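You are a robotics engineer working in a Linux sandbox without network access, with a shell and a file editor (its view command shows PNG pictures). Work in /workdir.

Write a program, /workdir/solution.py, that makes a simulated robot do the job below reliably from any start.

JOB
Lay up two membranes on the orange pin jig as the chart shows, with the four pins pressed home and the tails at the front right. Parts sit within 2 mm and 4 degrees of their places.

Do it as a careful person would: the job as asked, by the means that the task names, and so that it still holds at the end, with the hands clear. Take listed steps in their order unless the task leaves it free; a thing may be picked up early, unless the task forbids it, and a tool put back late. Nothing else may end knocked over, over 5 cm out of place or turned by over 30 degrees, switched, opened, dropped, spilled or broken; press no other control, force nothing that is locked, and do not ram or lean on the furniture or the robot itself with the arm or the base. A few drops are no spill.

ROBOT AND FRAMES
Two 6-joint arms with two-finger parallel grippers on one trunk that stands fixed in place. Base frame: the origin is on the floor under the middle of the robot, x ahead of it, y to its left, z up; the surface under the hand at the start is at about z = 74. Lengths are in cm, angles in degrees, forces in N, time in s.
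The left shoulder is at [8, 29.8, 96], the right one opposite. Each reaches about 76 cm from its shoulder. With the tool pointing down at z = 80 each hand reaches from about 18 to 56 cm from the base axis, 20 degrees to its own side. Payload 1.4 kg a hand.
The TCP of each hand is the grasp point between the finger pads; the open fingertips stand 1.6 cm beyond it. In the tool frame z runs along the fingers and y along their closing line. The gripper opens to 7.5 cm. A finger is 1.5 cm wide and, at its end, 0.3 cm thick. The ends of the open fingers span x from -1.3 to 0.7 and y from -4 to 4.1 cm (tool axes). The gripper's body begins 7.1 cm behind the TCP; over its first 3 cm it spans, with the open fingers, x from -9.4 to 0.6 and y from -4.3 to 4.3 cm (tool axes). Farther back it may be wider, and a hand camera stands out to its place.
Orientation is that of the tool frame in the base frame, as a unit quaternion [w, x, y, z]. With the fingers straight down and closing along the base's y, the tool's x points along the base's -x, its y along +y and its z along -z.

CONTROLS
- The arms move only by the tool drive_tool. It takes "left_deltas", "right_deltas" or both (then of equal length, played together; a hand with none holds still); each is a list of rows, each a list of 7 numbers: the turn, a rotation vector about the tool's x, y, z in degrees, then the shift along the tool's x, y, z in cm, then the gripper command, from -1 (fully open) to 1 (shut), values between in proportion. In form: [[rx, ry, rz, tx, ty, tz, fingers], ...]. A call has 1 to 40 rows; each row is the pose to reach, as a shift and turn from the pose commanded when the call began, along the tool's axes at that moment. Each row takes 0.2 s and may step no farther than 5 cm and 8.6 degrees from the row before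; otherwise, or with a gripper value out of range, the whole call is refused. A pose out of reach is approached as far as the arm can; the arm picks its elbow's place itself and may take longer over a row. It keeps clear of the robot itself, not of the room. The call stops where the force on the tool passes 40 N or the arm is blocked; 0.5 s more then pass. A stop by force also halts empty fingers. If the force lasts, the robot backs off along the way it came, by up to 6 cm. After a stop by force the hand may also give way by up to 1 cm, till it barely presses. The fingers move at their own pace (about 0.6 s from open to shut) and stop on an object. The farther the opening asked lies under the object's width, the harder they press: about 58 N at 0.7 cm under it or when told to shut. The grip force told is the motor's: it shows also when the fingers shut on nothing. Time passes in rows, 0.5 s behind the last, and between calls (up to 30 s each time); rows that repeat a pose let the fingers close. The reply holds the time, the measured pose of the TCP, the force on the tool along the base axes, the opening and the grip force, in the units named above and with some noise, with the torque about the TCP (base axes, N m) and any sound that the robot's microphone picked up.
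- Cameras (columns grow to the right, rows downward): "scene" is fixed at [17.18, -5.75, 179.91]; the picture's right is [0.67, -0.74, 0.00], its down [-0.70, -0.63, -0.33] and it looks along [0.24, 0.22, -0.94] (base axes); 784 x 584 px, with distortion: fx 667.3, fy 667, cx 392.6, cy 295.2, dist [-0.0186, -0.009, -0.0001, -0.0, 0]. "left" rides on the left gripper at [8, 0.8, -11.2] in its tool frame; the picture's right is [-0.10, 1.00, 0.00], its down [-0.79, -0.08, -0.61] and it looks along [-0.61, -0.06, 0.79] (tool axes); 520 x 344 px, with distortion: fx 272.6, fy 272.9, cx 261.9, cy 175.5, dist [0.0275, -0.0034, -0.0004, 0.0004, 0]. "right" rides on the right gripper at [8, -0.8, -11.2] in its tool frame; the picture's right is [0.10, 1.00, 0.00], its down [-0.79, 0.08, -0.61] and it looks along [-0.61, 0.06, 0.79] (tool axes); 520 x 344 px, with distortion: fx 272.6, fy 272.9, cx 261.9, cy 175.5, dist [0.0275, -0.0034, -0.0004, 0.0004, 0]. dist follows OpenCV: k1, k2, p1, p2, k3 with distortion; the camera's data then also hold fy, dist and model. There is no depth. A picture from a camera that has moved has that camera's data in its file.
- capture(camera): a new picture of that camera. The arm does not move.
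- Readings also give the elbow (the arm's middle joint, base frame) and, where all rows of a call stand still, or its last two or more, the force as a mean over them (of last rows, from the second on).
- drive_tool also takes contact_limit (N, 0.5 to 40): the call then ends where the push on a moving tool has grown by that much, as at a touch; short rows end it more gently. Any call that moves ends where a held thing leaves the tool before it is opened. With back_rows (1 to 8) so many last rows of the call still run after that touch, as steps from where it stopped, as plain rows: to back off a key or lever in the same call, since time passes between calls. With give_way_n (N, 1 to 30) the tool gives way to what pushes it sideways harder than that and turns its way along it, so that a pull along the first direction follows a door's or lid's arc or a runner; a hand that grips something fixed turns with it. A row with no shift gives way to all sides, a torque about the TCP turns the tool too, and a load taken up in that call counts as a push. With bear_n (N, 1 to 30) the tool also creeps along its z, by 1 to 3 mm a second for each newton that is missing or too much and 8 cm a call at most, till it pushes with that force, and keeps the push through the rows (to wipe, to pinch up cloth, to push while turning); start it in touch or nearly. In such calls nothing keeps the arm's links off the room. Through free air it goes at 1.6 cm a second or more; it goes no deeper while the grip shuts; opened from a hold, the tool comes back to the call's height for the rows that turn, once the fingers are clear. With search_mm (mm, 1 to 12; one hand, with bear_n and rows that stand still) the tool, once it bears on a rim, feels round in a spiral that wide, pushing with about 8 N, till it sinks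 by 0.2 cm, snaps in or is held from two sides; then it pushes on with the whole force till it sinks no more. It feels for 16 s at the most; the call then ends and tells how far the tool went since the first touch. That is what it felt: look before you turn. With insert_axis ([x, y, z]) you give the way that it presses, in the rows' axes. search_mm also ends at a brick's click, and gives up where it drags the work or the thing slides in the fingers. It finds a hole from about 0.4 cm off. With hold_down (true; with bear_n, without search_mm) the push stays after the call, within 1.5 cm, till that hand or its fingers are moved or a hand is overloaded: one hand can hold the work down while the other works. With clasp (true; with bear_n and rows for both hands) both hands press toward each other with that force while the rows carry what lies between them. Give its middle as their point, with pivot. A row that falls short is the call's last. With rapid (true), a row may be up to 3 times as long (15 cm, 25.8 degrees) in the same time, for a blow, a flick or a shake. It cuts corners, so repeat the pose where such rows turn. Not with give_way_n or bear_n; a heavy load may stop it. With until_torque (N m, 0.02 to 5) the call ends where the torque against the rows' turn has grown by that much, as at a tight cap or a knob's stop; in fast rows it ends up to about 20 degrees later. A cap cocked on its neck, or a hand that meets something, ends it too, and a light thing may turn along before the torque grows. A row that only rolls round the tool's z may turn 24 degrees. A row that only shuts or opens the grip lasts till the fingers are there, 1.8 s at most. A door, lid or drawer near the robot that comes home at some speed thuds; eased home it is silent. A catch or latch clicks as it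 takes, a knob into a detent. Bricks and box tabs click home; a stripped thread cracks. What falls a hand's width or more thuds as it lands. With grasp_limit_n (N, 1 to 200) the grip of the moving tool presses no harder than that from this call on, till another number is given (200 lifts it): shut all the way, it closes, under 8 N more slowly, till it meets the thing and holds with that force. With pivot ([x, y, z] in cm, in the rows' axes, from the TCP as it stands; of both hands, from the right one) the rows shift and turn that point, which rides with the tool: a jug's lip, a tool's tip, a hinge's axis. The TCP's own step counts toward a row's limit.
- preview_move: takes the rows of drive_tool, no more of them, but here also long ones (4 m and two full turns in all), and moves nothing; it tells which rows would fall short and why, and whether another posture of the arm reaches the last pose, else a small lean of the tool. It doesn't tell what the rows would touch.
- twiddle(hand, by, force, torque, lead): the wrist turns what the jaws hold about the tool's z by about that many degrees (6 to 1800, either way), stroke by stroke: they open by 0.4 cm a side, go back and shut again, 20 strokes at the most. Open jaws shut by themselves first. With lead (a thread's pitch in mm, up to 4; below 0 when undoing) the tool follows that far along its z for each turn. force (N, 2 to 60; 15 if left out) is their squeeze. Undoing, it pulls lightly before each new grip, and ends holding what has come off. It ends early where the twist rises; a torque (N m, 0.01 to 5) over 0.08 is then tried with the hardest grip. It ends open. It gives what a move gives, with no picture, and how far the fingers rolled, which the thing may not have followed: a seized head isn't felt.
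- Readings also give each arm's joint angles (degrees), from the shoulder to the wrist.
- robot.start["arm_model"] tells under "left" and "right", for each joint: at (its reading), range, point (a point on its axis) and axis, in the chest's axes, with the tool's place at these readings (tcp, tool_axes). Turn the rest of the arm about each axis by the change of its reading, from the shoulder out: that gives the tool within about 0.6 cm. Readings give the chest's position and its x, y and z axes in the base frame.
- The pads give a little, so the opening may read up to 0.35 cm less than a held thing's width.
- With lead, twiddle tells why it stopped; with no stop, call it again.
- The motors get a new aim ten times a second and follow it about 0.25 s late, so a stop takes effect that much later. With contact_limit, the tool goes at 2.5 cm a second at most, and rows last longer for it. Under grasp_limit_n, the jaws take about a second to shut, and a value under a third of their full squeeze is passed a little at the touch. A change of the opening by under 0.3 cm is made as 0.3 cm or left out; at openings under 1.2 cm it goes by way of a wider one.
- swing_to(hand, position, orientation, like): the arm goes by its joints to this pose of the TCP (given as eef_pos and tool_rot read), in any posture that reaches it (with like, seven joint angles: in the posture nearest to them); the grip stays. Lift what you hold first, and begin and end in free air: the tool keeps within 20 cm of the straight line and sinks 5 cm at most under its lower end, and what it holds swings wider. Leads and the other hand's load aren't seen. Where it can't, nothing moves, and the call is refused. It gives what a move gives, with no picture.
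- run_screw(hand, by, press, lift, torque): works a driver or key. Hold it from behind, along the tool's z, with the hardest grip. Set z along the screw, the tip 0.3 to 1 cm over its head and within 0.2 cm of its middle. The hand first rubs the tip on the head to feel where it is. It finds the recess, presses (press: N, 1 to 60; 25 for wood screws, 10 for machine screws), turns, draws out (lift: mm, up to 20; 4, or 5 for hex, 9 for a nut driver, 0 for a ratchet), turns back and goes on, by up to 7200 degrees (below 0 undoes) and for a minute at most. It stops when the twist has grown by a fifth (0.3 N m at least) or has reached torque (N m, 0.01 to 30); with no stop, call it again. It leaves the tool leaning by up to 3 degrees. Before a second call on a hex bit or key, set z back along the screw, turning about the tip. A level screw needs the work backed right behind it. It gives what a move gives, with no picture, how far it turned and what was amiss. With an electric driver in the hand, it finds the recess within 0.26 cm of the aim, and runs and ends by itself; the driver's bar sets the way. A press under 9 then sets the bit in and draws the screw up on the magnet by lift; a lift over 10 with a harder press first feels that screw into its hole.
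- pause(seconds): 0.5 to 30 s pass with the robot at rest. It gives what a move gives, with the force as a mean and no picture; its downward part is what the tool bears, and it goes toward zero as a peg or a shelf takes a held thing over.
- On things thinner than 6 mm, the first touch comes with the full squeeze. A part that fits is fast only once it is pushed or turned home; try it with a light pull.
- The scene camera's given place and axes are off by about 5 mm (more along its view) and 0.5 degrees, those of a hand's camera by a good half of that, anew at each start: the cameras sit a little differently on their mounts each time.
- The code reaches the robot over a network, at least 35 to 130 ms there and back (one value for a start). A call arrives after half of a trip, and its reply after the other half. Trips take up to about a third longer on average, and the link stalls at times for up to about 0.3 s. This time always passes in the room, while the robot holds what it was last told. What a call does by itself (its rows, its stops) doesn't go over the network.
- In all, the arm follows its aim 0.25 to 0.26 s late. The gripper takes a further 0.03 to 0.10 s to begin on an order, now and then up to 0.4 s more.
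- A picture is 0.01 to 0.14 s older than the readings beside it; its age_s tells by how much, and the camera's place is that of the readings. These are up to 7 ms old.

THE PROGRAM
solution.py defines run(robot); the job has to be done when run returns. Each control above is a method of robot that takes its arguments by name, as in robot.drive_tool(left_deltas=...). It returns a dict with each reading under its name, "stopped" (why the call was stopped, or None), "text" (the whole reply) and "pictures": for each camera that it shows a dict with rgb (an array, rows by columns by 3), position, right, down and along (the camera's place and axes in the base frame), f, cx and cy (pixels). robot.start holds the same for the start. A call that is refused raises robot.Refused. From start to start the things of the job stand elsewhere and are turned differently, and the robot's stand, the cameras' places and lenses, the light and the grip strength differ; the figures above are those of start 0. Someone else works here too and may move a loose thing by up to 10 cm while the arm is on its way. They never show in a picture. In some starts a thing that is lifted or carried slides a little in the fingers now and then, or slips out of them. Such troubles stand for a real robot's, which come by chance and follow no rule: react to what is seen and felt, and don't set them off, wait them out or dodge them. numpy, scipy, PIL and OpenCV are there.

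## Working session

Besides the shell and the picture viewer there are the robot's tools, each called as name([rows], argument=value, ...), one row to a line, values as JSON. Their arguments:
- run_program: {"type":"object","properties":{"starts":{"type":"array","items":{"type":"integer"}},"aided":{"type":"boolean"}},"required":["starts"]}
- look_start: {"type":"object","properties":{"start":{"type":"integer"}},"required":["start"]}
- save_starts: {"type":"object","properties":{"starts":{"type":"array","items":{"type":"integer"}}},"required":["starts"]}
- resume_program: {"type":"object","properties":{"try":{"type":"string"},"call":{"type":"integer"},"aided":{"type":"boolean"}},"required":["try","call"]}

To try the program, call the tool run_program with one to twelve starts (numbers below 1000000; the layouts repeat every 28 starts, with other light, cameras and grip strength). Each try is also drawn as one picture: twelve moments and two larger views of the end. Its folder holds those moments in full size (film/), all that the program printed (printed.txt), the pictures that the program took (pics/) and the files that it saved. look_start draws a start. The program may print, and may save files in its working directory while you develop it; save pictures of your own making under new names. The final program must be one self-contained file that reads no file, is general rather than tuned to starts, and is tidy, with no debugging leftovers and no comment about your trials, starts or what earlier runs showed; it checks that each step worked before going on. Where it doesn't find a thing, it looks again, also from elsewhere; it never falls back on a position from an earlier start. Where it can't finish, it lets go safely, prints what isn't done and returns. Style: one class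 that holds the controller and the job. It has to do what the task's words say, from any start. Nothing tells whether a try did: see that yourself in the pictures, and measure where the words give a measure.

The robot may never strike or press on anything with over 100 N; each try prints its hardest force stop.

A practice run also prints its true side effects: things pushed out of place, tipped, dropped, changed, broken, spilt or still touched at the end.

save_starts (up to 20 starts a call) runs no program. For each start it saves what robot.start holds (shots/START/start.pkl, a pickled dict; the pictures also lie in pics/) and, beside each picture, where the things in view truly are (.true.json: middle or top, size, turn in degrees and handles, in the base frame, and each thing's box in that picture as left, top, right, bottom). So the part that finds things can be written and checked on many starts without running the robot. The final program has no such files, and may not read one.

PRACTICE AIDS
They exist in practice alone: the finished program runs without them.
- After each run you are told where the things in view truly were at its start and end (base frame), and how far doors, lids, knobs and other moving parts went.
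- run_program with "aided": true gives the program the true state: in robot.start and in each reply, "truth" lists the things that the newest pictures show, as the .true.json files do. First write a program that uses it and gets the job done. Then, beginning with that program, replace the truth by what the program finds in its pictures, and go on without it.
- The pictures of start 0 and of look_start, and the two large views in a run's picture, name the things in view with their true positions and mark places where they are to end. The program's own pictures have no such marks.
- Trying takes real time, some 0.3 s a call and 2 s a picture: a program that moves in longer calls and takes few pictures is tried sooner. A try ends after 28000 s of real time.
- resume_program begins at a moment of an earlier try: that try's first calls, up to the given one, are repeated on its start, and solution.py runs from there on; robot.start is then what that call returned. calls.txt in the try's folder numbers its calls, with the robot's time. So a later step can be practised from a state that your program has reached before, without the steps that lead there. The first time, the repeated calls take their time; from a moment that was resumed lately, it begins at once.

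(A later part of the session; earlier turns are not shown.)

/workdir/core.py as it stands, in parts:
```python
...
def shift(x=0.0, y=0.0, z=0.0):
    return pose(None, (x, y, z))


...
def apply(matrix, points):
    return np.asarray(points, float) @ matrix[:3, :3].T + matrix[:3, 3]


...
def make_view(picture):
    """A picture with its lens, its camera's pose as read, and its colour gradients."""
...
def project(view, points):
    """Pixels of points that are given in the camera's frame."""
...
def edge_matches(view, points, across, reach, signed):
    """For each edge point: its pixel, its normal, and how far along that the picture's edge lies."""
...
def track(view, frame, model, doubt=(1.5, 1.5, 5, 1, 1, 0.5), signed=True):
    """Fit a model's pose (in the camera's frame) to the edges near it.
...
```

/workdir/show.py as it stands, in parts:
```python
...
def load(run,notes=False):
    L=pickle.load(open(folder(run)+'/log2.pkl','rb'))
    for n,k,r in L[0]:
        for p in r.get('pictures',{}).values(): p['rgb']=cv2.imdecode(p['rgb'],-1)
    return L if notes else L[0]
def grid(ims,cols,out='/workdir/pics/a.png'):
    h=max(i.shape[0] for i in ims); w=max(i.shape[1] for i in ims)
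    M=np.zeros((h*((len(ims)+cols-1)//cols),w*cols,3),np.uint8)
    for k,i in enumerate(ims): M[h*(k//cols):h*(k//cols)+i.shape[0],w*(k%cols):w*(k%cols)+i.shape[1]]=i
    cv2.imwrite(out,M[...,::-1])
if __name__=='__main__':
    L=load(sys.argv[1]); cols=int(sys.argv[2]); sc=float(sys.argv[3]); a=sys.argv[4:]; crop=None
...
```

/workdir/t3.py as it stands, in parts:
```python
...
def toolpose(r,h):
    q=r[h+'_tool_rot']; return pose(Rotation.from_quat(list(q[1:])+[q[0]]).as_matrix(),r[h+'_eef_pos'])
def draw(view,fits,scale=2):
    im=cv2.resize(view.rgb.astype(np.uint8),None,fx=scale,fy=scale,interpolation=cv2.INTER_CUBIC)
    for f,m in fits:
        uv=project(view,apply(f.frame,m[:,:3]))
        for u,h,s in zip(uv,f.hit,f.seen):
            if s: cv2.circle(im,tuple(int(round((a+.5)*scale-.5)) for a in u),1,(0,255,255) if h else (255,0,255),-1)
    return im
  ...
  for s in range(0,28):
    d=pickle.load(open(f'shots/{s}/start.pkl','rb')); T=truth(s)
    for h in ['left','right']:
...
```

View /workdir/pics/a.png

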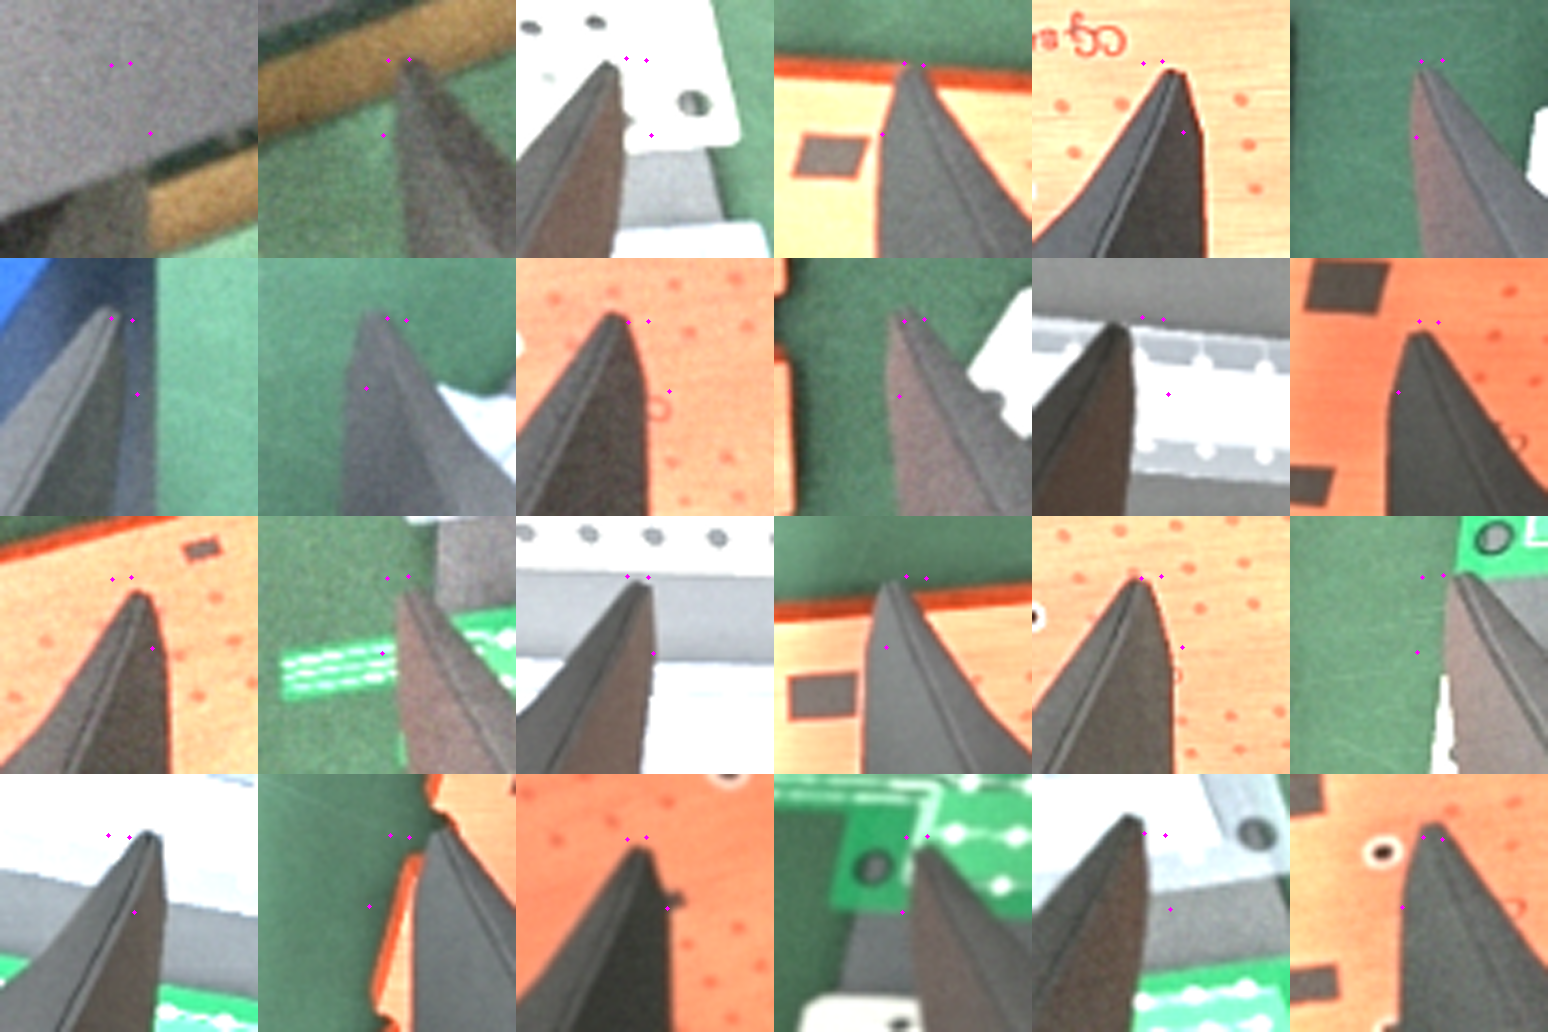

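```bash
cd /workdir; cat > t13.py <<'E'
from show import *
from t3 import *
V=np.array([(0.5,0.85,-1.6),(0.5,0.25,1.6),(0.5,0,1.6),(-0.6,0,1.6),(-4,0,-1.8)])
def finger_model(tool,width,V):
    rows=[]; tips=apply(tool,(0,0,1.6))
    for side in (-1,1):
        C=apply(tool,V*(1,side,1)+(0,side*width/2,0))
        for a,b,n in zip(C,C[1:],(12,3,6,10)):
            P=a+np.outer((np.arange(n)+.5)/n,b-a); d=b[:2]/b[2]-a[:2]/a[2]; d/=norm(d)
            rows.append(np.c_[P-tips,np.tile([d[1]*side,-d[0]*side,0],(n,1))])
    return shift(*tips),np.vstack(rows)
def views():
    for s in range(28):
        d=pickle.load(open(f'shots/{s}/start.pkl','rb'))
        for h in ('left','right'):
            v=make_view(d['pictures'][h]); v.tool=inv(v.pose)@toolpose(d,h); v.width=d[h+'_width']; yield s,h,v
def fitit(v,V):
    F,m=finger_model(v.tool,v.width,V)
    fits=[track(v,F@shift(x,y),m,(.3,.3,.5,.5,.5,.6),signed=False) for x in (0,-.35,.35) for y in (0,-.25,.25)]
    f=max(filter(None,fits),key=lambda f:f.score,default=None); return F,m,f
if __name__=='__main__':
    VS=list(views())
    from scipy.optimize import least_squares
    for it in range(4):
        D=[];obs=[]
        for s,h,v in VS:
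            F,m,f=fitit(v,V)
            if not f: continue
            D.append([*(f.frame[:3,3]-F[:3,3]),f.fit])
            if f.fit>.6:
                o=np.c_[m[:,3:5],0*m[:,0]]; px,n,off,st,sp=edge_matches(v,apply(f.frame,m[:,:3]),(o,np.cross([0,0,1],o)),.15,np.zeros(len(m),bool))
                obs.append((v,f.frame@inv(F),px+n*off[:,None],n,(st>.015)&(abs(off)<2.5)))
        D=np.array(D); g=D[:,3]>.6; print(it,g.sum(),'mean',D[g].mean(0),'sd',D[g].std(0))
        mean=D[g,:3].mean(0)
        def mk(p):
            W=V.copy(); W[0,1]=p[0]; W[1,1]=p[1]; W[1:3,0]=p[2]; W[3,0]=p[3]; W[4,0]=p[4]; W[2:,1]=p[5]; return W
        def res(p):
            out=[]
            for v,E,t,n,ok in obs:
                F,m=finger_model(v.tool,v.width,mk(p)); out.append((((project(v,apply(E@F,m[:,:3]))-t)*n).sum(1))[ok])
            return np.concatenate(out)
        r=least_squares(res,[V[0,1],V[1,1],V[1,0],V[3,0],V[4,0],V[2,1]],loss='soft_l1',f_scale=.4); V=mk(r.x); print(V.ravel(),r.fun.std())
    print(np.sort(D[:,3]))
    ims=[]
    for s,h,v in VS[6:18]:
        F,m,f=fitit(v,V); print(s,h,f.frame[:3,3]-F[:3,3],round(f.fit,2)); ims.append(draw(v,[(f,m)],2)[250:450,310:720])
    grid(ims,3)
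E
python3 t13.py
```

```text
0 55 mean [-0.04  0.04 -0.15  0.8 ] sd [0.24 0.14 0.36 0.03]
[ 0.5   0.86 -1.6   0.49  0.25  1.6   0.49 -0.01  1.6  -0.68 -0.01  1.6  -3.21 -0.01 -1.8 ] 0.5212030417061474
1 56 mean [-0.05  0.04 -0.14  0.93] sd [0.23 0.14 0.36 0.04]
[ 0.5   0.86 -1.6   0.49  0.25  1.6   0.49 -0.01  1.6  -0.71 -0.01  1.6  -3.19 -0.01 -1.8 ] 0.44337165390151045
2 56 mean [-0.05  0.04 -0.14  0.94] sd [0.23 0.14 0.36 0.04]
[ 0.5   0.87 -1.6   0.49  0.25  1.6   0.49 -0.01  1.6  -0.72 -0.01  1.6  -3.19 -0.01 -1.8 ] 0.4387784972623911
3 56 mean [-0.05  0.04 -0.14  0.94] sd [0.23 0.14 0.36 0.04]
[ 0.5   0.87 -1.6   0.49  0.25  1.6   0.49 -0.01  1.6  -0.72 -0.01  1.6  -3.19 -0.01 -1.8 ] 0.43633128893044876
[0.73 0.87 0.87 0.89 0.89 0.89 0.9  0.9  0.9  0.9  0.9  0.92 0.92 0.92 0.92 0.92 0.92 0.92 0.92 0.94 0.94 0.94 0.94 0.94 0.94 0.94 0.94 0.95 0.95 0.95 0.95 0.95 0.95 0.95 0.95 0.95 0.95 0.95 0.95
 0.95 0.95 0.95 0.95 0.97 0.97 0.97 0.97 0.97 0.97 0.97 0.98 0.98 0.98 0.98 0.98 1.  ]
3 left [ 0.09 -0.    0.72] 0.94
3 right [-0.21 -0.18  0.34] 0.97
4 left [-0.07 -0.02 -0.14] 0.94
4 right [-0.35 -0.29 -0.21] 0.92
5 left [-0.12  0.23 -0.3 ] 0.97
5 right [-0.16 -0.04  0.24] 0.98
6 left [-0.08  0.05 -0.62] 0.97
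6 right [ 0.29  0.32 -0.15] 0.95
7 left [-0.23 -0.1  -0.23] 0.89
7 right [-0.25  0.18 -0.56] 0.95
8 left [0.   0.11 0.16] 0.95
8 right [ 0.07  0.04 -0.34] 0.94
```

View /workdir/pics/a.png

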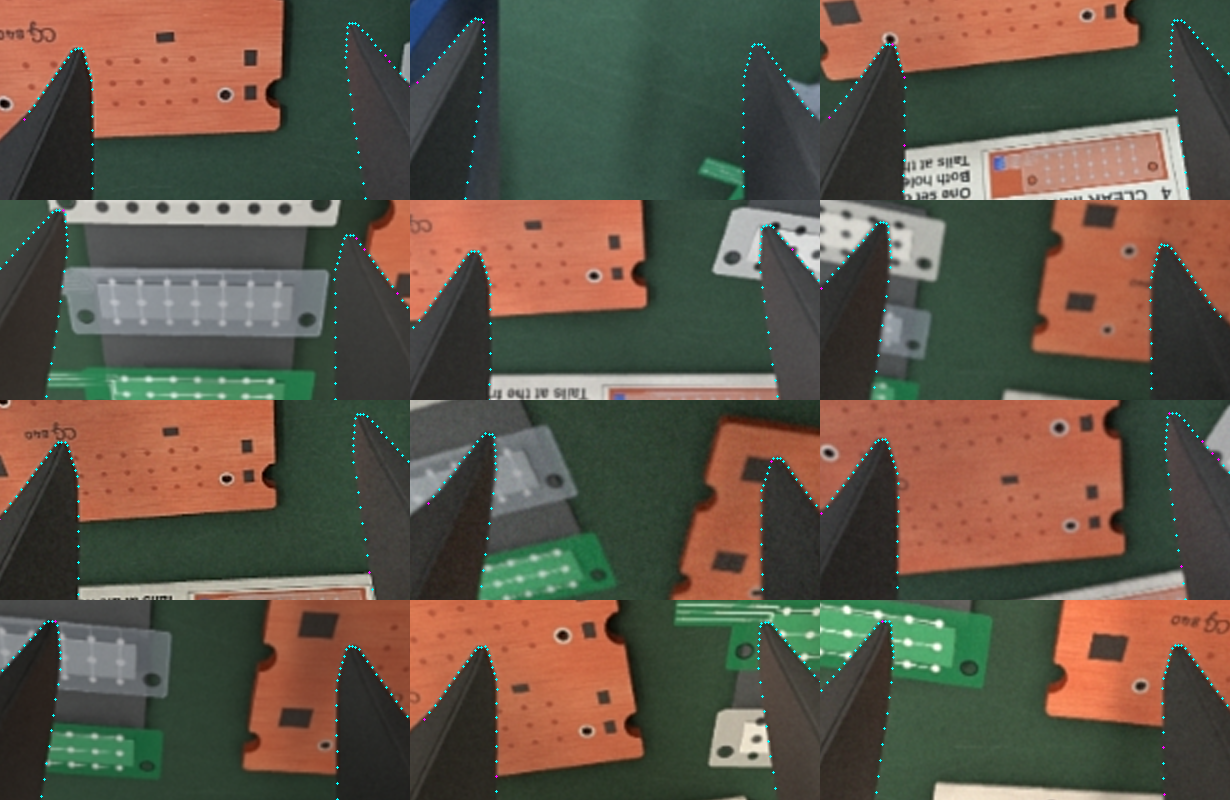

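```bash
cd /workdir && ls && wc -l p1_vision.py p2_arm.py p3_job.py devwrap.py && cat p1_vision.py
```

```text
__pycache__
base.py
bench.py
core.py
dev.py
devwrap.py
kin.py
mk.sh
mont.py
p1_vision.py
p2_arm.py
p3_job.py
pics
runs
shots
show.py
solution.py
start0
sum.py
t1.py
t10.py
t11.py
t12.py
t13.py
t2.py
t3.py
t4.py
t5.py
t6.py
t7.py
t8.py
t9.py
vis0.py
vis1.py
  380 p1_vision.py
   66 p2_arm.py
  521 p3_job.py
   29 devwrap.py
  996 total
"""Lay up two keypad membranes on the pin jig.

Lengths are in cm and angles in degrees.  Poses are 4 x 4 matrices.  A part's own frame lies in
its top face: x along it toward the tails, y toward the pin holes, z up.
"""
import itertools
from types import SimpleNamespace

import cv2
import numpy as np
from numpy.linalg import inv, norm
from scipy import fft
from scipy.spatial.transform import Rotation

TABLE_Z = 74.0
PLATE_Z = 75.2                          # top of the jig and of the pin block
REST_Z = 76.05                          # a film on its rest
HALVES = ((-1.2, -4.2), (-1.2, 4.2))    # middles of the two lay-ups on the jig
HOLES = ((-7.9, 1.3), (7.9, 1.3))       # pin holes of a film
SOCKETS = (-5.1, -1.7, 1.7, 5.1)        # pin places along the block
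LAYERS = ("green", "white", "clear")
PIN_LENGTH, PIN_RADIUS, PIN_DEPTH = 3.0, 0.4, 1.0
FILM_WIDTH = 5.6
OPEN = 7.5


# ---------------------------------------------------------------- poses

def pose(rotation=None, position=(0, 0, 0)):
    matrix = np.eye(4)
    if rotation is not None:
        matrix[:3, :3] = rotation
    matrix[:3, 3] = position
    return matrix


def shift(x=0.0, y=0.0, z=0.0):
    return pose(None, (x, y, z))


def turn(x=0.0, y=0.0, z=0.0):
    """The pose turned by this rotation vector."""
    return pose(cv2.Rodrigues(np.radians([x, y, z]))[0])


def level(x, y, z, yaw):
    return shift(x, y, z) @ turn(z=yaw)


def rotation_vector(matrix):
    return Rotation.from_matrix(matrix[:3, :3]).as_rotvec(degrees=True)


def yaw_of(matrix):
    return float(np.degrees(np.arctan2(matrix[1, 0], matrix[0, 0])))


def tilt_of(matrix):
    return float(np.degrees(np.arccos(np.clip(matrix[2, 2], -1, 1))))


def wrap(angle):
    return (angle + 180) % 360 - 180


def apply(matrix, points):
    return np.asarray(points, float) @ matrix[:3, :3].T + matrix[:3, 3]


def upright(matrix):
    """The nearest proper rotation."""
    left, _, right = np.linalg.svd(matrix)
    return left @ right


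# ---------------------------------------------------------------- edge models of the parts
# A model is a table of edge points: x, y, z, the level normal toward the brighter side, and a group.

OUTLINE, DOTS, MARKS, LAID = 0, 1, 2, 3


def circle_edges(x, y, radius, bright, group, count=6):
    angle = (np.arange(count) + 0.5) * 2 * np.pi / count
    out = np.c_[np.cos(angle), np.sin(angle)]
    return np.c_[[x, y] + radius * out, np.zeros(count), -out if bright else out, np.full(count, group)]


def line_edges(start, end, group, step=0.6):
    """An edge that has its brighter side on the left."""
    start, end = np.array(start, float), np.array(end, float)
    length = norm(end - start)
    count = max(2, round(length / step))
    along = (end - start) / length
    points = start + np.outer((np.arange(count) + 0.5) / count, end - start)
    return np.c_[points, np.tile([0, -along[1], along[0], group], (count, 1))]


def box_edges(x0, x1, y0, y1, bright, group, step=0.6):
    corners = [(x0, y0), (x1, y0), (x1, y1), (x0, y1)][::1 if bright else -1]
    return np.vstack([line_edges(corners[i - 1], corners[i], group, step) for i in range(4)])


def dot_edges(x, y, radius, bright):
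    return np.vstack([circle_edges(x + 1.9 * i, y + 1.7 * j, radius, bright, DOTS)
                      for i in range(-3, 4) for j in (-1, 0, 1)])


def film_model(kind):
    sides = [((-8.7, -2.8), (8.3, -2.8)), ((8.7, 2.8), (-8.7, 2.8)), ((-9, 2.5), (-9, -2.5))]
    if kind == "white":
        sides += [((9, -2.3), (9, 2.5))]
    else:
        sides += [((9, -0.4), (9, 2.5)), ((9.2, -2.4), (12.7, -2.4)), ((12.7, -0.6), (9.2, -0.6)),
                  ((12.8, -2.3), (12.8, -0.7))]
    parts = [line_edges(a, b, OUTLINE) for a, b in sides]
    parts += [dot_edges(0, 0, 0.4, False) if kind == "white" else dot_edges(0, 0, 0.27, True)]
    parts += [circle_edges(x, y, 0.6, False, MARKS, 16) for x, y in HOLES]
    return np.vstack(parts)


def jig_model():
    parts = [line_edges((-12.5, -8.8), (12.5, -8.8), OUTLINE), line_edges((12.5, 8.8), (-12.5, 8.8), OUTLINE)]
    for low, high in ((-8.4, -4.4), (-1.3, 4.0), (7.1, 8.4)):
        parts += [line_edges((13, low), (13, high), OUTLINE, 0.4), line_edges((-13, high), (-13, low), OUTLINE, 0.4)]
    for x, y in HALVES:
        parts += [dot_edges(x, y, 0.23, False)]
        for x0, x1, y0, y1 in ((9.6, 12, -2.5, -0.5), (-10.1, -9.3, 0.6, 1.8), (-10.1, -9.3, -2.2, -1),
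                               (-4.6, -3.4, -3.8, -3.1)):
            parts += [box_edges(x + x0, x + x1, y + y0, y + y1, False, MARKS, 0.35)]
    return np.vstack(parts)


def block_models(eye):
    """The block as seen from `eye`: by its top edges, and by its silhouette."""
    top = MODELS["block"]
    rims = np.vstack([circle_edges(x, 0, 0.45, False, MARKS, 16) for x in SOCKETS])
    toward = [((eye[:2] - edges[:, :2]) * edges[:, 3:5]).sum(1) / norm(eye[:2] - edges[:, :2], axis=1)
              for edges in (top, rims)]
    facing, rims = toward[0] < 0, rims[toward[1] > 0.3]
    foot = top[facing] + (0, 0, TABLE_Z - PLATE_Z, 0, 0, 0)
    return np.vstack([top, rims]), np.vstack([top[~facing], foot, rims])


def laid_edges(kind, frame):
    """The outline and dots of a film that lies at `frame` on the jig."""
    model = MODELS[kind][(MODELS[kind][:, 5] != MARKS) & (MODELS[kind][:, 0] < 9.1)]
    return np.c_[apply(frame, model[:, :3]), model[:, 3:5] @ frame[:2, :2].T, np.full(len(model), LAID)]


MODELS = {"jig": jig_model(), "block": box_edges(-7, 7, -2, 2, True, OUTLINE, 0.35),
          **{kind: film_model(kind) for kind in LAYERS}}


# ---------------------------------------------------------------- pictures

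BRIGHTNESS = np.float32([0.2, 0.7, 0.1])


def make_view(picture):
    """A picture with its lens, its camera's pose as read, and its colour gradients."""
    rgb = np.asarray(picture["rgb"])[..., :3].astype(np.float32)
    smooth = cv2.GaussianBlur(rgb, (0, 0), 0.7)
    grey = smooth @ BRIGHTNESS
    scale = 1 / (8 * (cv2.GaussianBlur(grey, (0, 0), 3)[..., None] + 25))
    axes = np.array([picture["right"], picture["down"], picture["along"]], float).T
    dist = np.zeros(5) if picture.get("dist") is None else np.array(picture["dist"], float)
    return SimpleNamespace(
        rgb=rgb, grey=grey, pose=pose(upright(axes), picture["position"]), dist=dist,
        focal=np.array([picture["f"], picture.get("fy", picture["f"])]),
        centre=np.array([picture["cx"], picture["cy"]]), hidden=np.zeros(grey.shape, np.uint8),
        gradients=(cv2.Sobel(smooth, -1, 1, 0) * scale, cv2.Sobel(smooth, -1, 0, 1) * scale))


def project(view, points):
    """Pixels of points that are given in the camera's frame."""
    depth = np.maximum(points[..., 2], 0.1)
    x, y = np.clip(points[..., 0] / depth, -1.8, 1.8), np.clip(points[..., 1] / depth, -1.8, 1.8)
    k1, k2, p1, p2, _ = view.dist
    r2 = x * x + y * y
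    gain = 1 + r2 * (k1 + k2 * r2)
    bent = np.stack([x * gain + 2 * p1 * x * y + p2 * (r2 + 2 * x * x),
                     y * gain + 2 * p2 * x * y + p1 * (r2 + 2 * y * y)], -1)
    return bent * view.focal + view.centre


def rays(view, pixels):
    """Directions in the camera's frame, with z = 1."""
    lens = np.array([[view.focal[0], 0, view.centre[0]], [0, view.focal[1], view.centre[1]], [0, 0, 1]])
    flat = cv2.undistortPoints(np.asarray(pixels, float).reshape(-1, 1, 2), lens, view.dist)[:, 0]
    return np.c_[flat, np.ones(len(flat))]


def sample(image, pixels):
    pixels = np.asarray(pixels, np.float32)
    grid = pixels if pixels.ndim == 3 else pixels[None]
    values = cv2.remap(image, grid[..., 0], grid[..., 1], cv2.INTER_LINEAR, borderMode=cv2.BORDER_REPLICATE)
    return values if pixels.ndim == 3 else values[0]


def in_sight(view, pixels, margin=2):
    rows, columns = view.grey.shape
    inside = ((pixels >= margin) & (pixels <= (columns - 1 - margin, rows - 1 - margin))).all(-1)
    return inside & (sample(view.hidden, pixels) == 0)


def hide(view, frame, points, margin=3):
    """Mark the outline of these points (of a frame given in the camera's) as hidden."""
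    hull = cv2.convexHull(np.round(project(view, apply(frame, points))).astype(np.int32))
    cv2.fillConvexPoly(view.hidden, hull, 255)
    cv2.polylines(view.hidden, [hull], True, 255, 2 * margin + 1)


def hide_fingers(view, tool, width):
    for side in (-1, 1):
        for piece in (((0.5, 0, 1.6), (0.5, 0.25, 1.6), (-0.6, 0, 1.6), (0.5, 0.85, -1.6), (-9.4, 0, -7.1)),
                      ((0.5, 0, -1.6), (0.5, 0.85, -1.6), (0.5, 2.4, -5), (0.5, 2.7, -6.3), (0.5, 2.4, -9),
                       (-9.4, 0, -7.1))):
            hide(view, tool, [(x, side * (width / 2 + y), z) for x, y, z in piece])
    hide(view, tool, [(0.5, y, z) for y in (-4.5, 4.5) for z in (-6.3, -9.5)])


def plane_pixels(view, plane, half, density):
    """Pixels of a square grid in a plane (given in the camera's frame)."""
    xs, ys = (np.arange(-round(h * density), round(h * density) + 1) / density for h in half)
    x, y = np.meshgrid(xs, ys)
    return project(view, apply(plane, np.dstack([x, y, 0 * x])))


def colours_at(view, frame, points):
    """The colours at those of the points that can be seen."""
    pixels = project(view, apply(frame, points))
    return sample(view.rgb, pixels)[in_sight(view, pixels)] + 5


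def edge_matches(view, points, across, reach, signed):
    """For each edge point: its pixel, its normal, and how far along that the picture's edge lies."""
    pixels = project(view, points)
    steps = project(view, points + 0.05 * across[0]) - pixels
    tangent = project(view, points + 0.05 * across[1]) - pixels
    normal = tangent[:, ::-1] * (1, -1) / (norm(tangent, axis=1)[:, None] + 1e-9)
    per_cm = (steps * normal).sum(1) / 0.05
    normal *= np.sign(per_cm)[:, None]
    span = np.maximum(reach * abs(per_cm), 2.0)
    places = np.linspace(-1, 1, 25)
    line = pixels[:, None] + (span[:, None] * places)[..., None] * normal[:, None]
    right, down = (sample(gradient, line) for gradient in view.gradients)
    change = right * normal[:, :1, None] + down * normal[:, 1:, None]
    rise = np.sqrt((change ** 2).mean(-1)) * np.where(signed[:, None], np.sign(change @ BRIGHTNESS), 1)
    middle, steepest = rise[:, 1:-1], np.sqrt((right ** 2 + down ** 2).mean(-1))[:, 1:-1]
    peak = (middle >= rise[:, :-2]) & (middle > rise[:, 2:]) & (middle > 0.7 * steepest)
    merit = peak * np.sqrt(np.maximum(middle, 0)) * np.exp(-places[1:-1] ** 2)
    best, rows = merit.argmax(1), np.arange(len(points))
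    before, at, after = rise[rows, best], rise[rows, best + 1], rise[rows, best + 2]
    fine = (after - before) / np.maximum(2 * (2 * at - before - after), 1e-9)
    offset = (places[best + 1] + np.clip(fine, -0.5, 0.5) * (places[1] - places[0])) * span
    strength = np.where(peak[rows, best], at, 0)
    return pixels, normal, offset, strength, span


def track(view, frame, model, doubt=(1.5, 1.5, 5, 1, 1, 0.5), signed=True):
    """Fit a model's pose (in the camera's frame) to the edges near it.

    `doubt` tells how far the given pose may be off: three turns, then three shifts.  Unless
    `signed`, either side of an outline or dot may be the brighter one."""
    points, outward, groups = model[:, :3], np.c_[model[:, 3:5], np.zeros(len(model))], model[:, 5]
    sideways = np.cross([0, 0, 1], outward)
    stiffness = np.diag(1 / np.r_[np.radians(doubt[:3]), doubt[3:]] ** 2)
    signed = (groups == MARKS) | (signed & (groups != LAID))
    moved = np.zeros(6)
    for reach in (0.6, 0.4, 0.25, 0.15, 0.15):
        across = (outward @ frame[:3, :3].T, sideways @ frame[:3, :3].T)
        pixels, normal, offset, strength, span = edge_matches(view, apply(frame, points), across, reach, signed)
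        seen = in_sight(view, pixels)
        found = seen & (strength > 0.008)
        if found.sum() < 10:
            return None
        inside = apply(frame, points[found])
        pull = normal[found] * view.focal / inside[:, 2:]
        slope = np.c_[pull, -(pull * inside[:, :2]).sum(1) / inside[:, 2]] @ frame[:3, :3]
        jacobian = np.c_[np.cross(points[found], slope), slope]
        trust = np.clip(strength[found] / 0.03, 0, 1) / 0.5 ** 2
        step, weight = np.zeros(6), trust
        for softness in (0.8, 0.4, 0.25, 0.18):
            miss = offset[found] - jacobian @ step
            weight = trust / (1 + (miss / (softness * span[found])) ** 2) ** 2
            information = jacobian.T @ (weight[:, None] * jacobian)
            step = np.linalg.solve(information + stiffness, jacobian.T @ (weight * offset[found]) - stiffness @ moved)
        moved += step
        frame = frame @ pose(cv2.Rodrigues(step[:3])[0], step[3:])
    hit = found & (abs(offset) < 1.0)
    share = [hit[groups == group].sum() / max(1, seen[groups == group].sum()) for group in (OUTLINE, DOTS, MARKS, LAID)]
    worth = np.where(groups == MARKS, 2, 1)
    return SimpleNamespace(frame=frame, hit=hit, seen=seen, share=share, fit=hit.sum() / seen.sum(), shown=seen.mean(),
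                           score=float(worth @ (2.3 * hit - 1.3 * seen)))


def search(view, plane, kind, model, radius, yaws, count=6, density=4):
    """The best few rough poses of a part in a plane, within `radius` (x, y) of the plane's origin."""
    size = norm(model[:, :2], axis=1).max()
    half = np.array(radius, float) + size + 1
    pixels = plane_pixels(view, plane, half, 2 * density)
    grey = cv2.GaussianBlur(np.log(sample(view.grey, pixels) + 25), (0, 0), 1.2)[::2, ::2]
    field = (cv2.Sobel(grey, -1, 1, 0) + 1j * cv2.Sobel(grey, -1, 0, 1)) / 8
    field *= in_sight(view, pixels[::2, ::2]) / (abs(field) + 0.03)
    shape = [fft.next_fast_len(n) for n in grey.shape]
    spectrum = fft.fft2(field.astype(np.complex64), shape)
    waves = np.add.outer(fft.fftfreq(shape[0]) ** 2, fft.fftfreq(shape[1]) ** 2)
    spectrum *= np.exp(-2 * (np.pi * 0.7) ** 2 * waves).astype(np.float32)
    middle = np.array(grey.shape[::-1]) // 2
    low = middle - np.round(np.array(radius) * density).astype(int)
    window = (slice(low[1], 2 * middle[1] - low[1] + 1), slice(low[0], 2 * middle[0] - low[0] + 1))
    scores = []
    for yaw in yaws:
        spin = np.exp(1j * np.radians(yaw))
        places = (model[:, 0] + 1j * model[:, 1]) * spin * density
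        template = np.zeros(shape, np.complex64)
        np.add.at(template, (np.round(places.imag).astype(int), np.round(places.real).astype(int)),
                  (model[:, 3] + 1j * model[:, 4]) * spin)
        scores.append(fft.ifft2(spectrum * np.conj(fft.fft2(template))).real[window])
    scores = np.array(scores) / len(model)
    results = []
    for _ in range(3 * count):
        index, row, column = np.unravel_index(scores.argmax(), scores.shape)
        frame = plane @ level(*((low + (column, row) - middle) / density), 0, yaws[index])
        alike, gap = abs(wrap(np.array(yaws) - yaws[index])) < 15, density
        if kind_fits(view, frame, kind):
            results.append((float(scores[index, row, column]), frame))
        else:
            alike, gap = slice(None), 3 * density
        scores[alike, max(0, row - gap):row + gap + 1, max(0, column - gap):column + gap + 1] = -1
        if len(results) == count:
            break
    return results


def kind_fits(view, frame, kind):
    """Whether the colour of a fitted part is that of its kind; glare may whiten much of it."""
    if kind == "block":
        points = [(x, y, 0) for x in np.linspace(-6.4, 6.4, 9) for y in (-1.5, 1.5)]
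    elif kind == "jig":
        points = [(x, y, 0) for x in np.linspace(-12, 12, 13) for y in (-8.3, 0, 8)]
    else:
        points = [(x, y, 0) for x in np.arange(-6.65, 7, 1.9) for y in (-2.45, -0.85, 0.85, 2.45)]
    red, green, blue = colours_at(view, frame, points).T
    if len(red) < 4:
        return False
    if kind == "jig":
        return np.percentile(red / np.maximum(green, blue), 70) > 1.25
    if kind == "block":
        return np.median(green / red) < 1.3 and np.median(red / blue) < 1.35 and np.median(green) > 80
    return (np.percentile(green / red, 70) > 1.4) == (kind == "green")


def find(view, kind, near, radius, yaws, model=None, tilts=(0,), signed=True):
    """The best fit of a part within `radius` of a level pose (base frame), or None.

    `tilts` are the errors of the camera's pose to try about each level axis."""
    model = MODELS[kind] if model is None else model
    guesses = []
    for about_x, about_y in itertools.product(tilts, tilts):
        camera = shift(*view.pose[:3, 3]) @ turn(about_x, about_y) @ pose(view.pose[:3, :3])
        guesses += search(view, inv(camera) @ near, kind, model, radius, yaws)
    guesses = [frame for _, frame in sorted(guesses, key=lambda guess: -guess[0])[:8]]
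    lean, height = (4, 1.5) if len(tilts) > 1 else (1.5, 0.6)
    doubt, fits = (lean, lean, 8, 2, 2, height), []
    for frame in guesses + [inv(view.pose) @ near]:
        for edges in block_models(inv(frame)[:3, 3]) if kind == "block" else [model]:
            fit = track(view, frame, edges, doubt, signed)
            fit = track(view, fit.frame, edges, doubt, signed) if fit and fit.fit > 0.4 else None
            if fit and kind_fits(view, fit.frame, kind):
                moved = inv(near) @ view.pose @ fit.frame
                fit.score -= (tilt_of(moved) / lean) ** 2 + (moved[2, 3] / height) ** 2 + 4 * min(norm(moved[:2, 3]), 3)
                fits += [fit] if tilt_of(moved) < 12 else []
    return max(fits, key=lambda fit: fit.score, default=None)


def footprint(kind, margin=0.0):
    """The corners of a part."""
    low, high = MODELS[kind][:, :2].min(0) - margin, MODELS[kind][:, :2].max(0) + margin
    return np.array([(x, y, 0) for x in (low[0], high[0]) for y in (low[1], high[1])])
```

```bash
cd /workdir && cat p2_arm.py devwrap.py mk.sh
```

```text
# ---------------------------------------------------------------- the arms

DOWN = turn(y=180)      # fingers straight down, the camera toward -x


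def arm_geometry(model, chest):
    """Link lengths and joint ranges of one arm, from its model."""
    used = [0, 1, 3, 4, 5, 6]
    base, shoulder, elbow, wrist, _, roll = np.array(model["point"], float)[used]
    axes, reading = np.array(model["axis"], float)[used], np.array(model["at"], float)[used]
    tool = pose(upright(np.array(model["tool_axes"], float).T), model["tcp"])
    side = np.array(model["point"], float)[5]
    centre = roll + axes[5] * ((side - roll) @ axes[5])
    upper, fore = elbow - shoulder, wrist - elbow
    bend = np.degrees(np.arccos(upper @ fore / norm(upper) / norm(fore)))
    return SimpleNamespace(
        base=np.r_[base[:2], shoulder[2]] + chest, sign=np.sign(axes[0][2]), shoulder=norm((shoulder - base)[:2]),
        upper=norm(upper), fore=norm(fore), kink=reading[2] - bend, drop=norm(centre - wrist),
        centre=apply(inv(tool), centre), ranges=np.array(model["range"], float)[used])


def wrist_pose(heading, pitch, sideways, roll):
    return turn(z=heading) @ turn(y=-pitch) @ turn(x=sideways) @ DOWN @ turn(z=roll)


def wrist_angles(arm, tool):
    """The angles that `wrist_pose` takes for this tool pose."""
    centre = apply(tool, arm.centre) - arm.base
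    heading = np.degrees(np.arctan2(centre[1], centre[0]))
    local = turn(z=-heading) @ tool
    pitch, sideways = np.degrees([np.arctan2(local[0, 2], -local[2, 2]), np.arcsin(np.clip(local[1, 2], -1, 1))])
    return np.array([heading, pitch, sideways, yaw_of(wrist_pose(0, pitch, sideways, 0).T @ local)])


def joints_for(arm, tool):
    """Joint angles for a tool pose, and the slack (degrees) to the nearest limit or full stretch."""
    centre = apply(tool, arm.centre) - arm.base
    heading, pitch, sideways, roll = wrist_angles(arm, tool)
    pitch = np.radians(pitch)
    out = norm(centre[:2]) - arm.shoulder - arm.drop * np.sin(pitch)
    up = centre[2] + arm.drop * np.cos(pitch)
    cosine = (out ** 2 + up ** 2 - arm.upper ** 2 - arm.fore ** 2) / (2 * arm.upper * arm.fore)
    bend = np.arccos(np.clip(cosine, -1, 1))
    lean = np.degrees(np.arctan2(out, up) - np.arctan2(arm.fore * np.sin(bend), arm.upper + arm.fore * np.cos(bend)))
    elbow = np.degrees(bend) + arm.kink
    angles = np.array([arm.sign * heading, lean, elbow, 180 - lean - elbow - np.degrees(pitch),
                       90 - arm.sign * sideways, arm.sign * roll])
    stretch = np.degrees(bend) - 15 - 200 * max(cosine - 1, 0)
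    return angles, min(stretch, (angles - arm.ranges[:, 0]).min(), (arm.ranges[:, 1] - angles).min())


def grip_pose(x, z, heading, pitch=0.0, roll=0.0):
    """A tool pose whose fingertips stand at (x, 0, z) of a part.

    The camera looks along `heading`; a positive `pitch` points the fingers that way too, and
    `roll` leans the tool about the part's x."""
    return shift(x, 0, z) @ turn(x=roll) @ turn(z=heading) @ turn(y=-pitch) @ DOWN @ shift(z=-1.6)


def hand_points(width):
    """The outermost points of a hand: fingertips, finger slides and camera."""
    half = width / 2
    return np.array([(x, side * y, z) for side in (-1, 1) for x, y, z in (
        (0, half + 0.3, 1.6), (0.5, half + 2.7, -6.3), (-9.4, max(half + 2.7, 4.3), -7.1), (10.4, 2.5, -10.5))])


# ---- development wrapper
import sys, pickle, time
np.set_printoptions(precision=2, suppress=True, linewidth=200)
class Logged:
    def __init__(s,robot): s.robot=robot; s.start=robot.start; s.Refused=robot.Refused; s.log=[('start',{},robot.start)]; s.notes=[]
    def __getattr__(s,name):
        f=getattr(s.robot,name)
        def call(**k):
            r=f(**k); s.log.append((name,k,r))
            x=[l[:170] for l in r['text'].split('\n') if not l.startswith(('left_','right_','chest','t:','left j','right j','taken','stops so far','head pan'))]
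            if x: print('   #',len(s.log)-1,name,x)
            return r
        return call
def _note(self,*a):
    print(len(self.robot.log)-1,*a,flush=True)
    self.robot.notes.append((len(self.robot.log)-1,a[0],[(h.error.copy(),h.load and (h.load.kind,h.load.frame.copy())) for h in self.hands],[(p.kind,p.frame.copy()) for p in self.parts],[list(x) for x in self.stacks]))
MembraneJob.note=_note
def run(robot):
    out=sys.stdout; sys.stdout=open('out.txt','w'); R=Logged(robot); t=time.process_time()
    try:
        MembraneJob(R).run(); R.capture(camera='scene')
    finally:
        print('cpu %.0f'%(time.process_time()-t)); sys.stdout.flush()
        for n,k,r in R.log:
            for p in r.get('pictures',{}).values(): p['rgb']=cv2.imencode('.png',np.ascontiguousarray(p['rgb']))[1]
        pickle.dump((R.log,R.notes),open('log2.pkl','wb'))
        out.write(''.join(l for l in open('out.txt') if l.startswith(('Not ','Done','The '))))
cd /workdir; cat p1_vision.py p2_arm.py > core.py; cat p1_vision.py p2_arm.py p3_job.py devwrap.py > solution.py; python3 -c "import solution"
```

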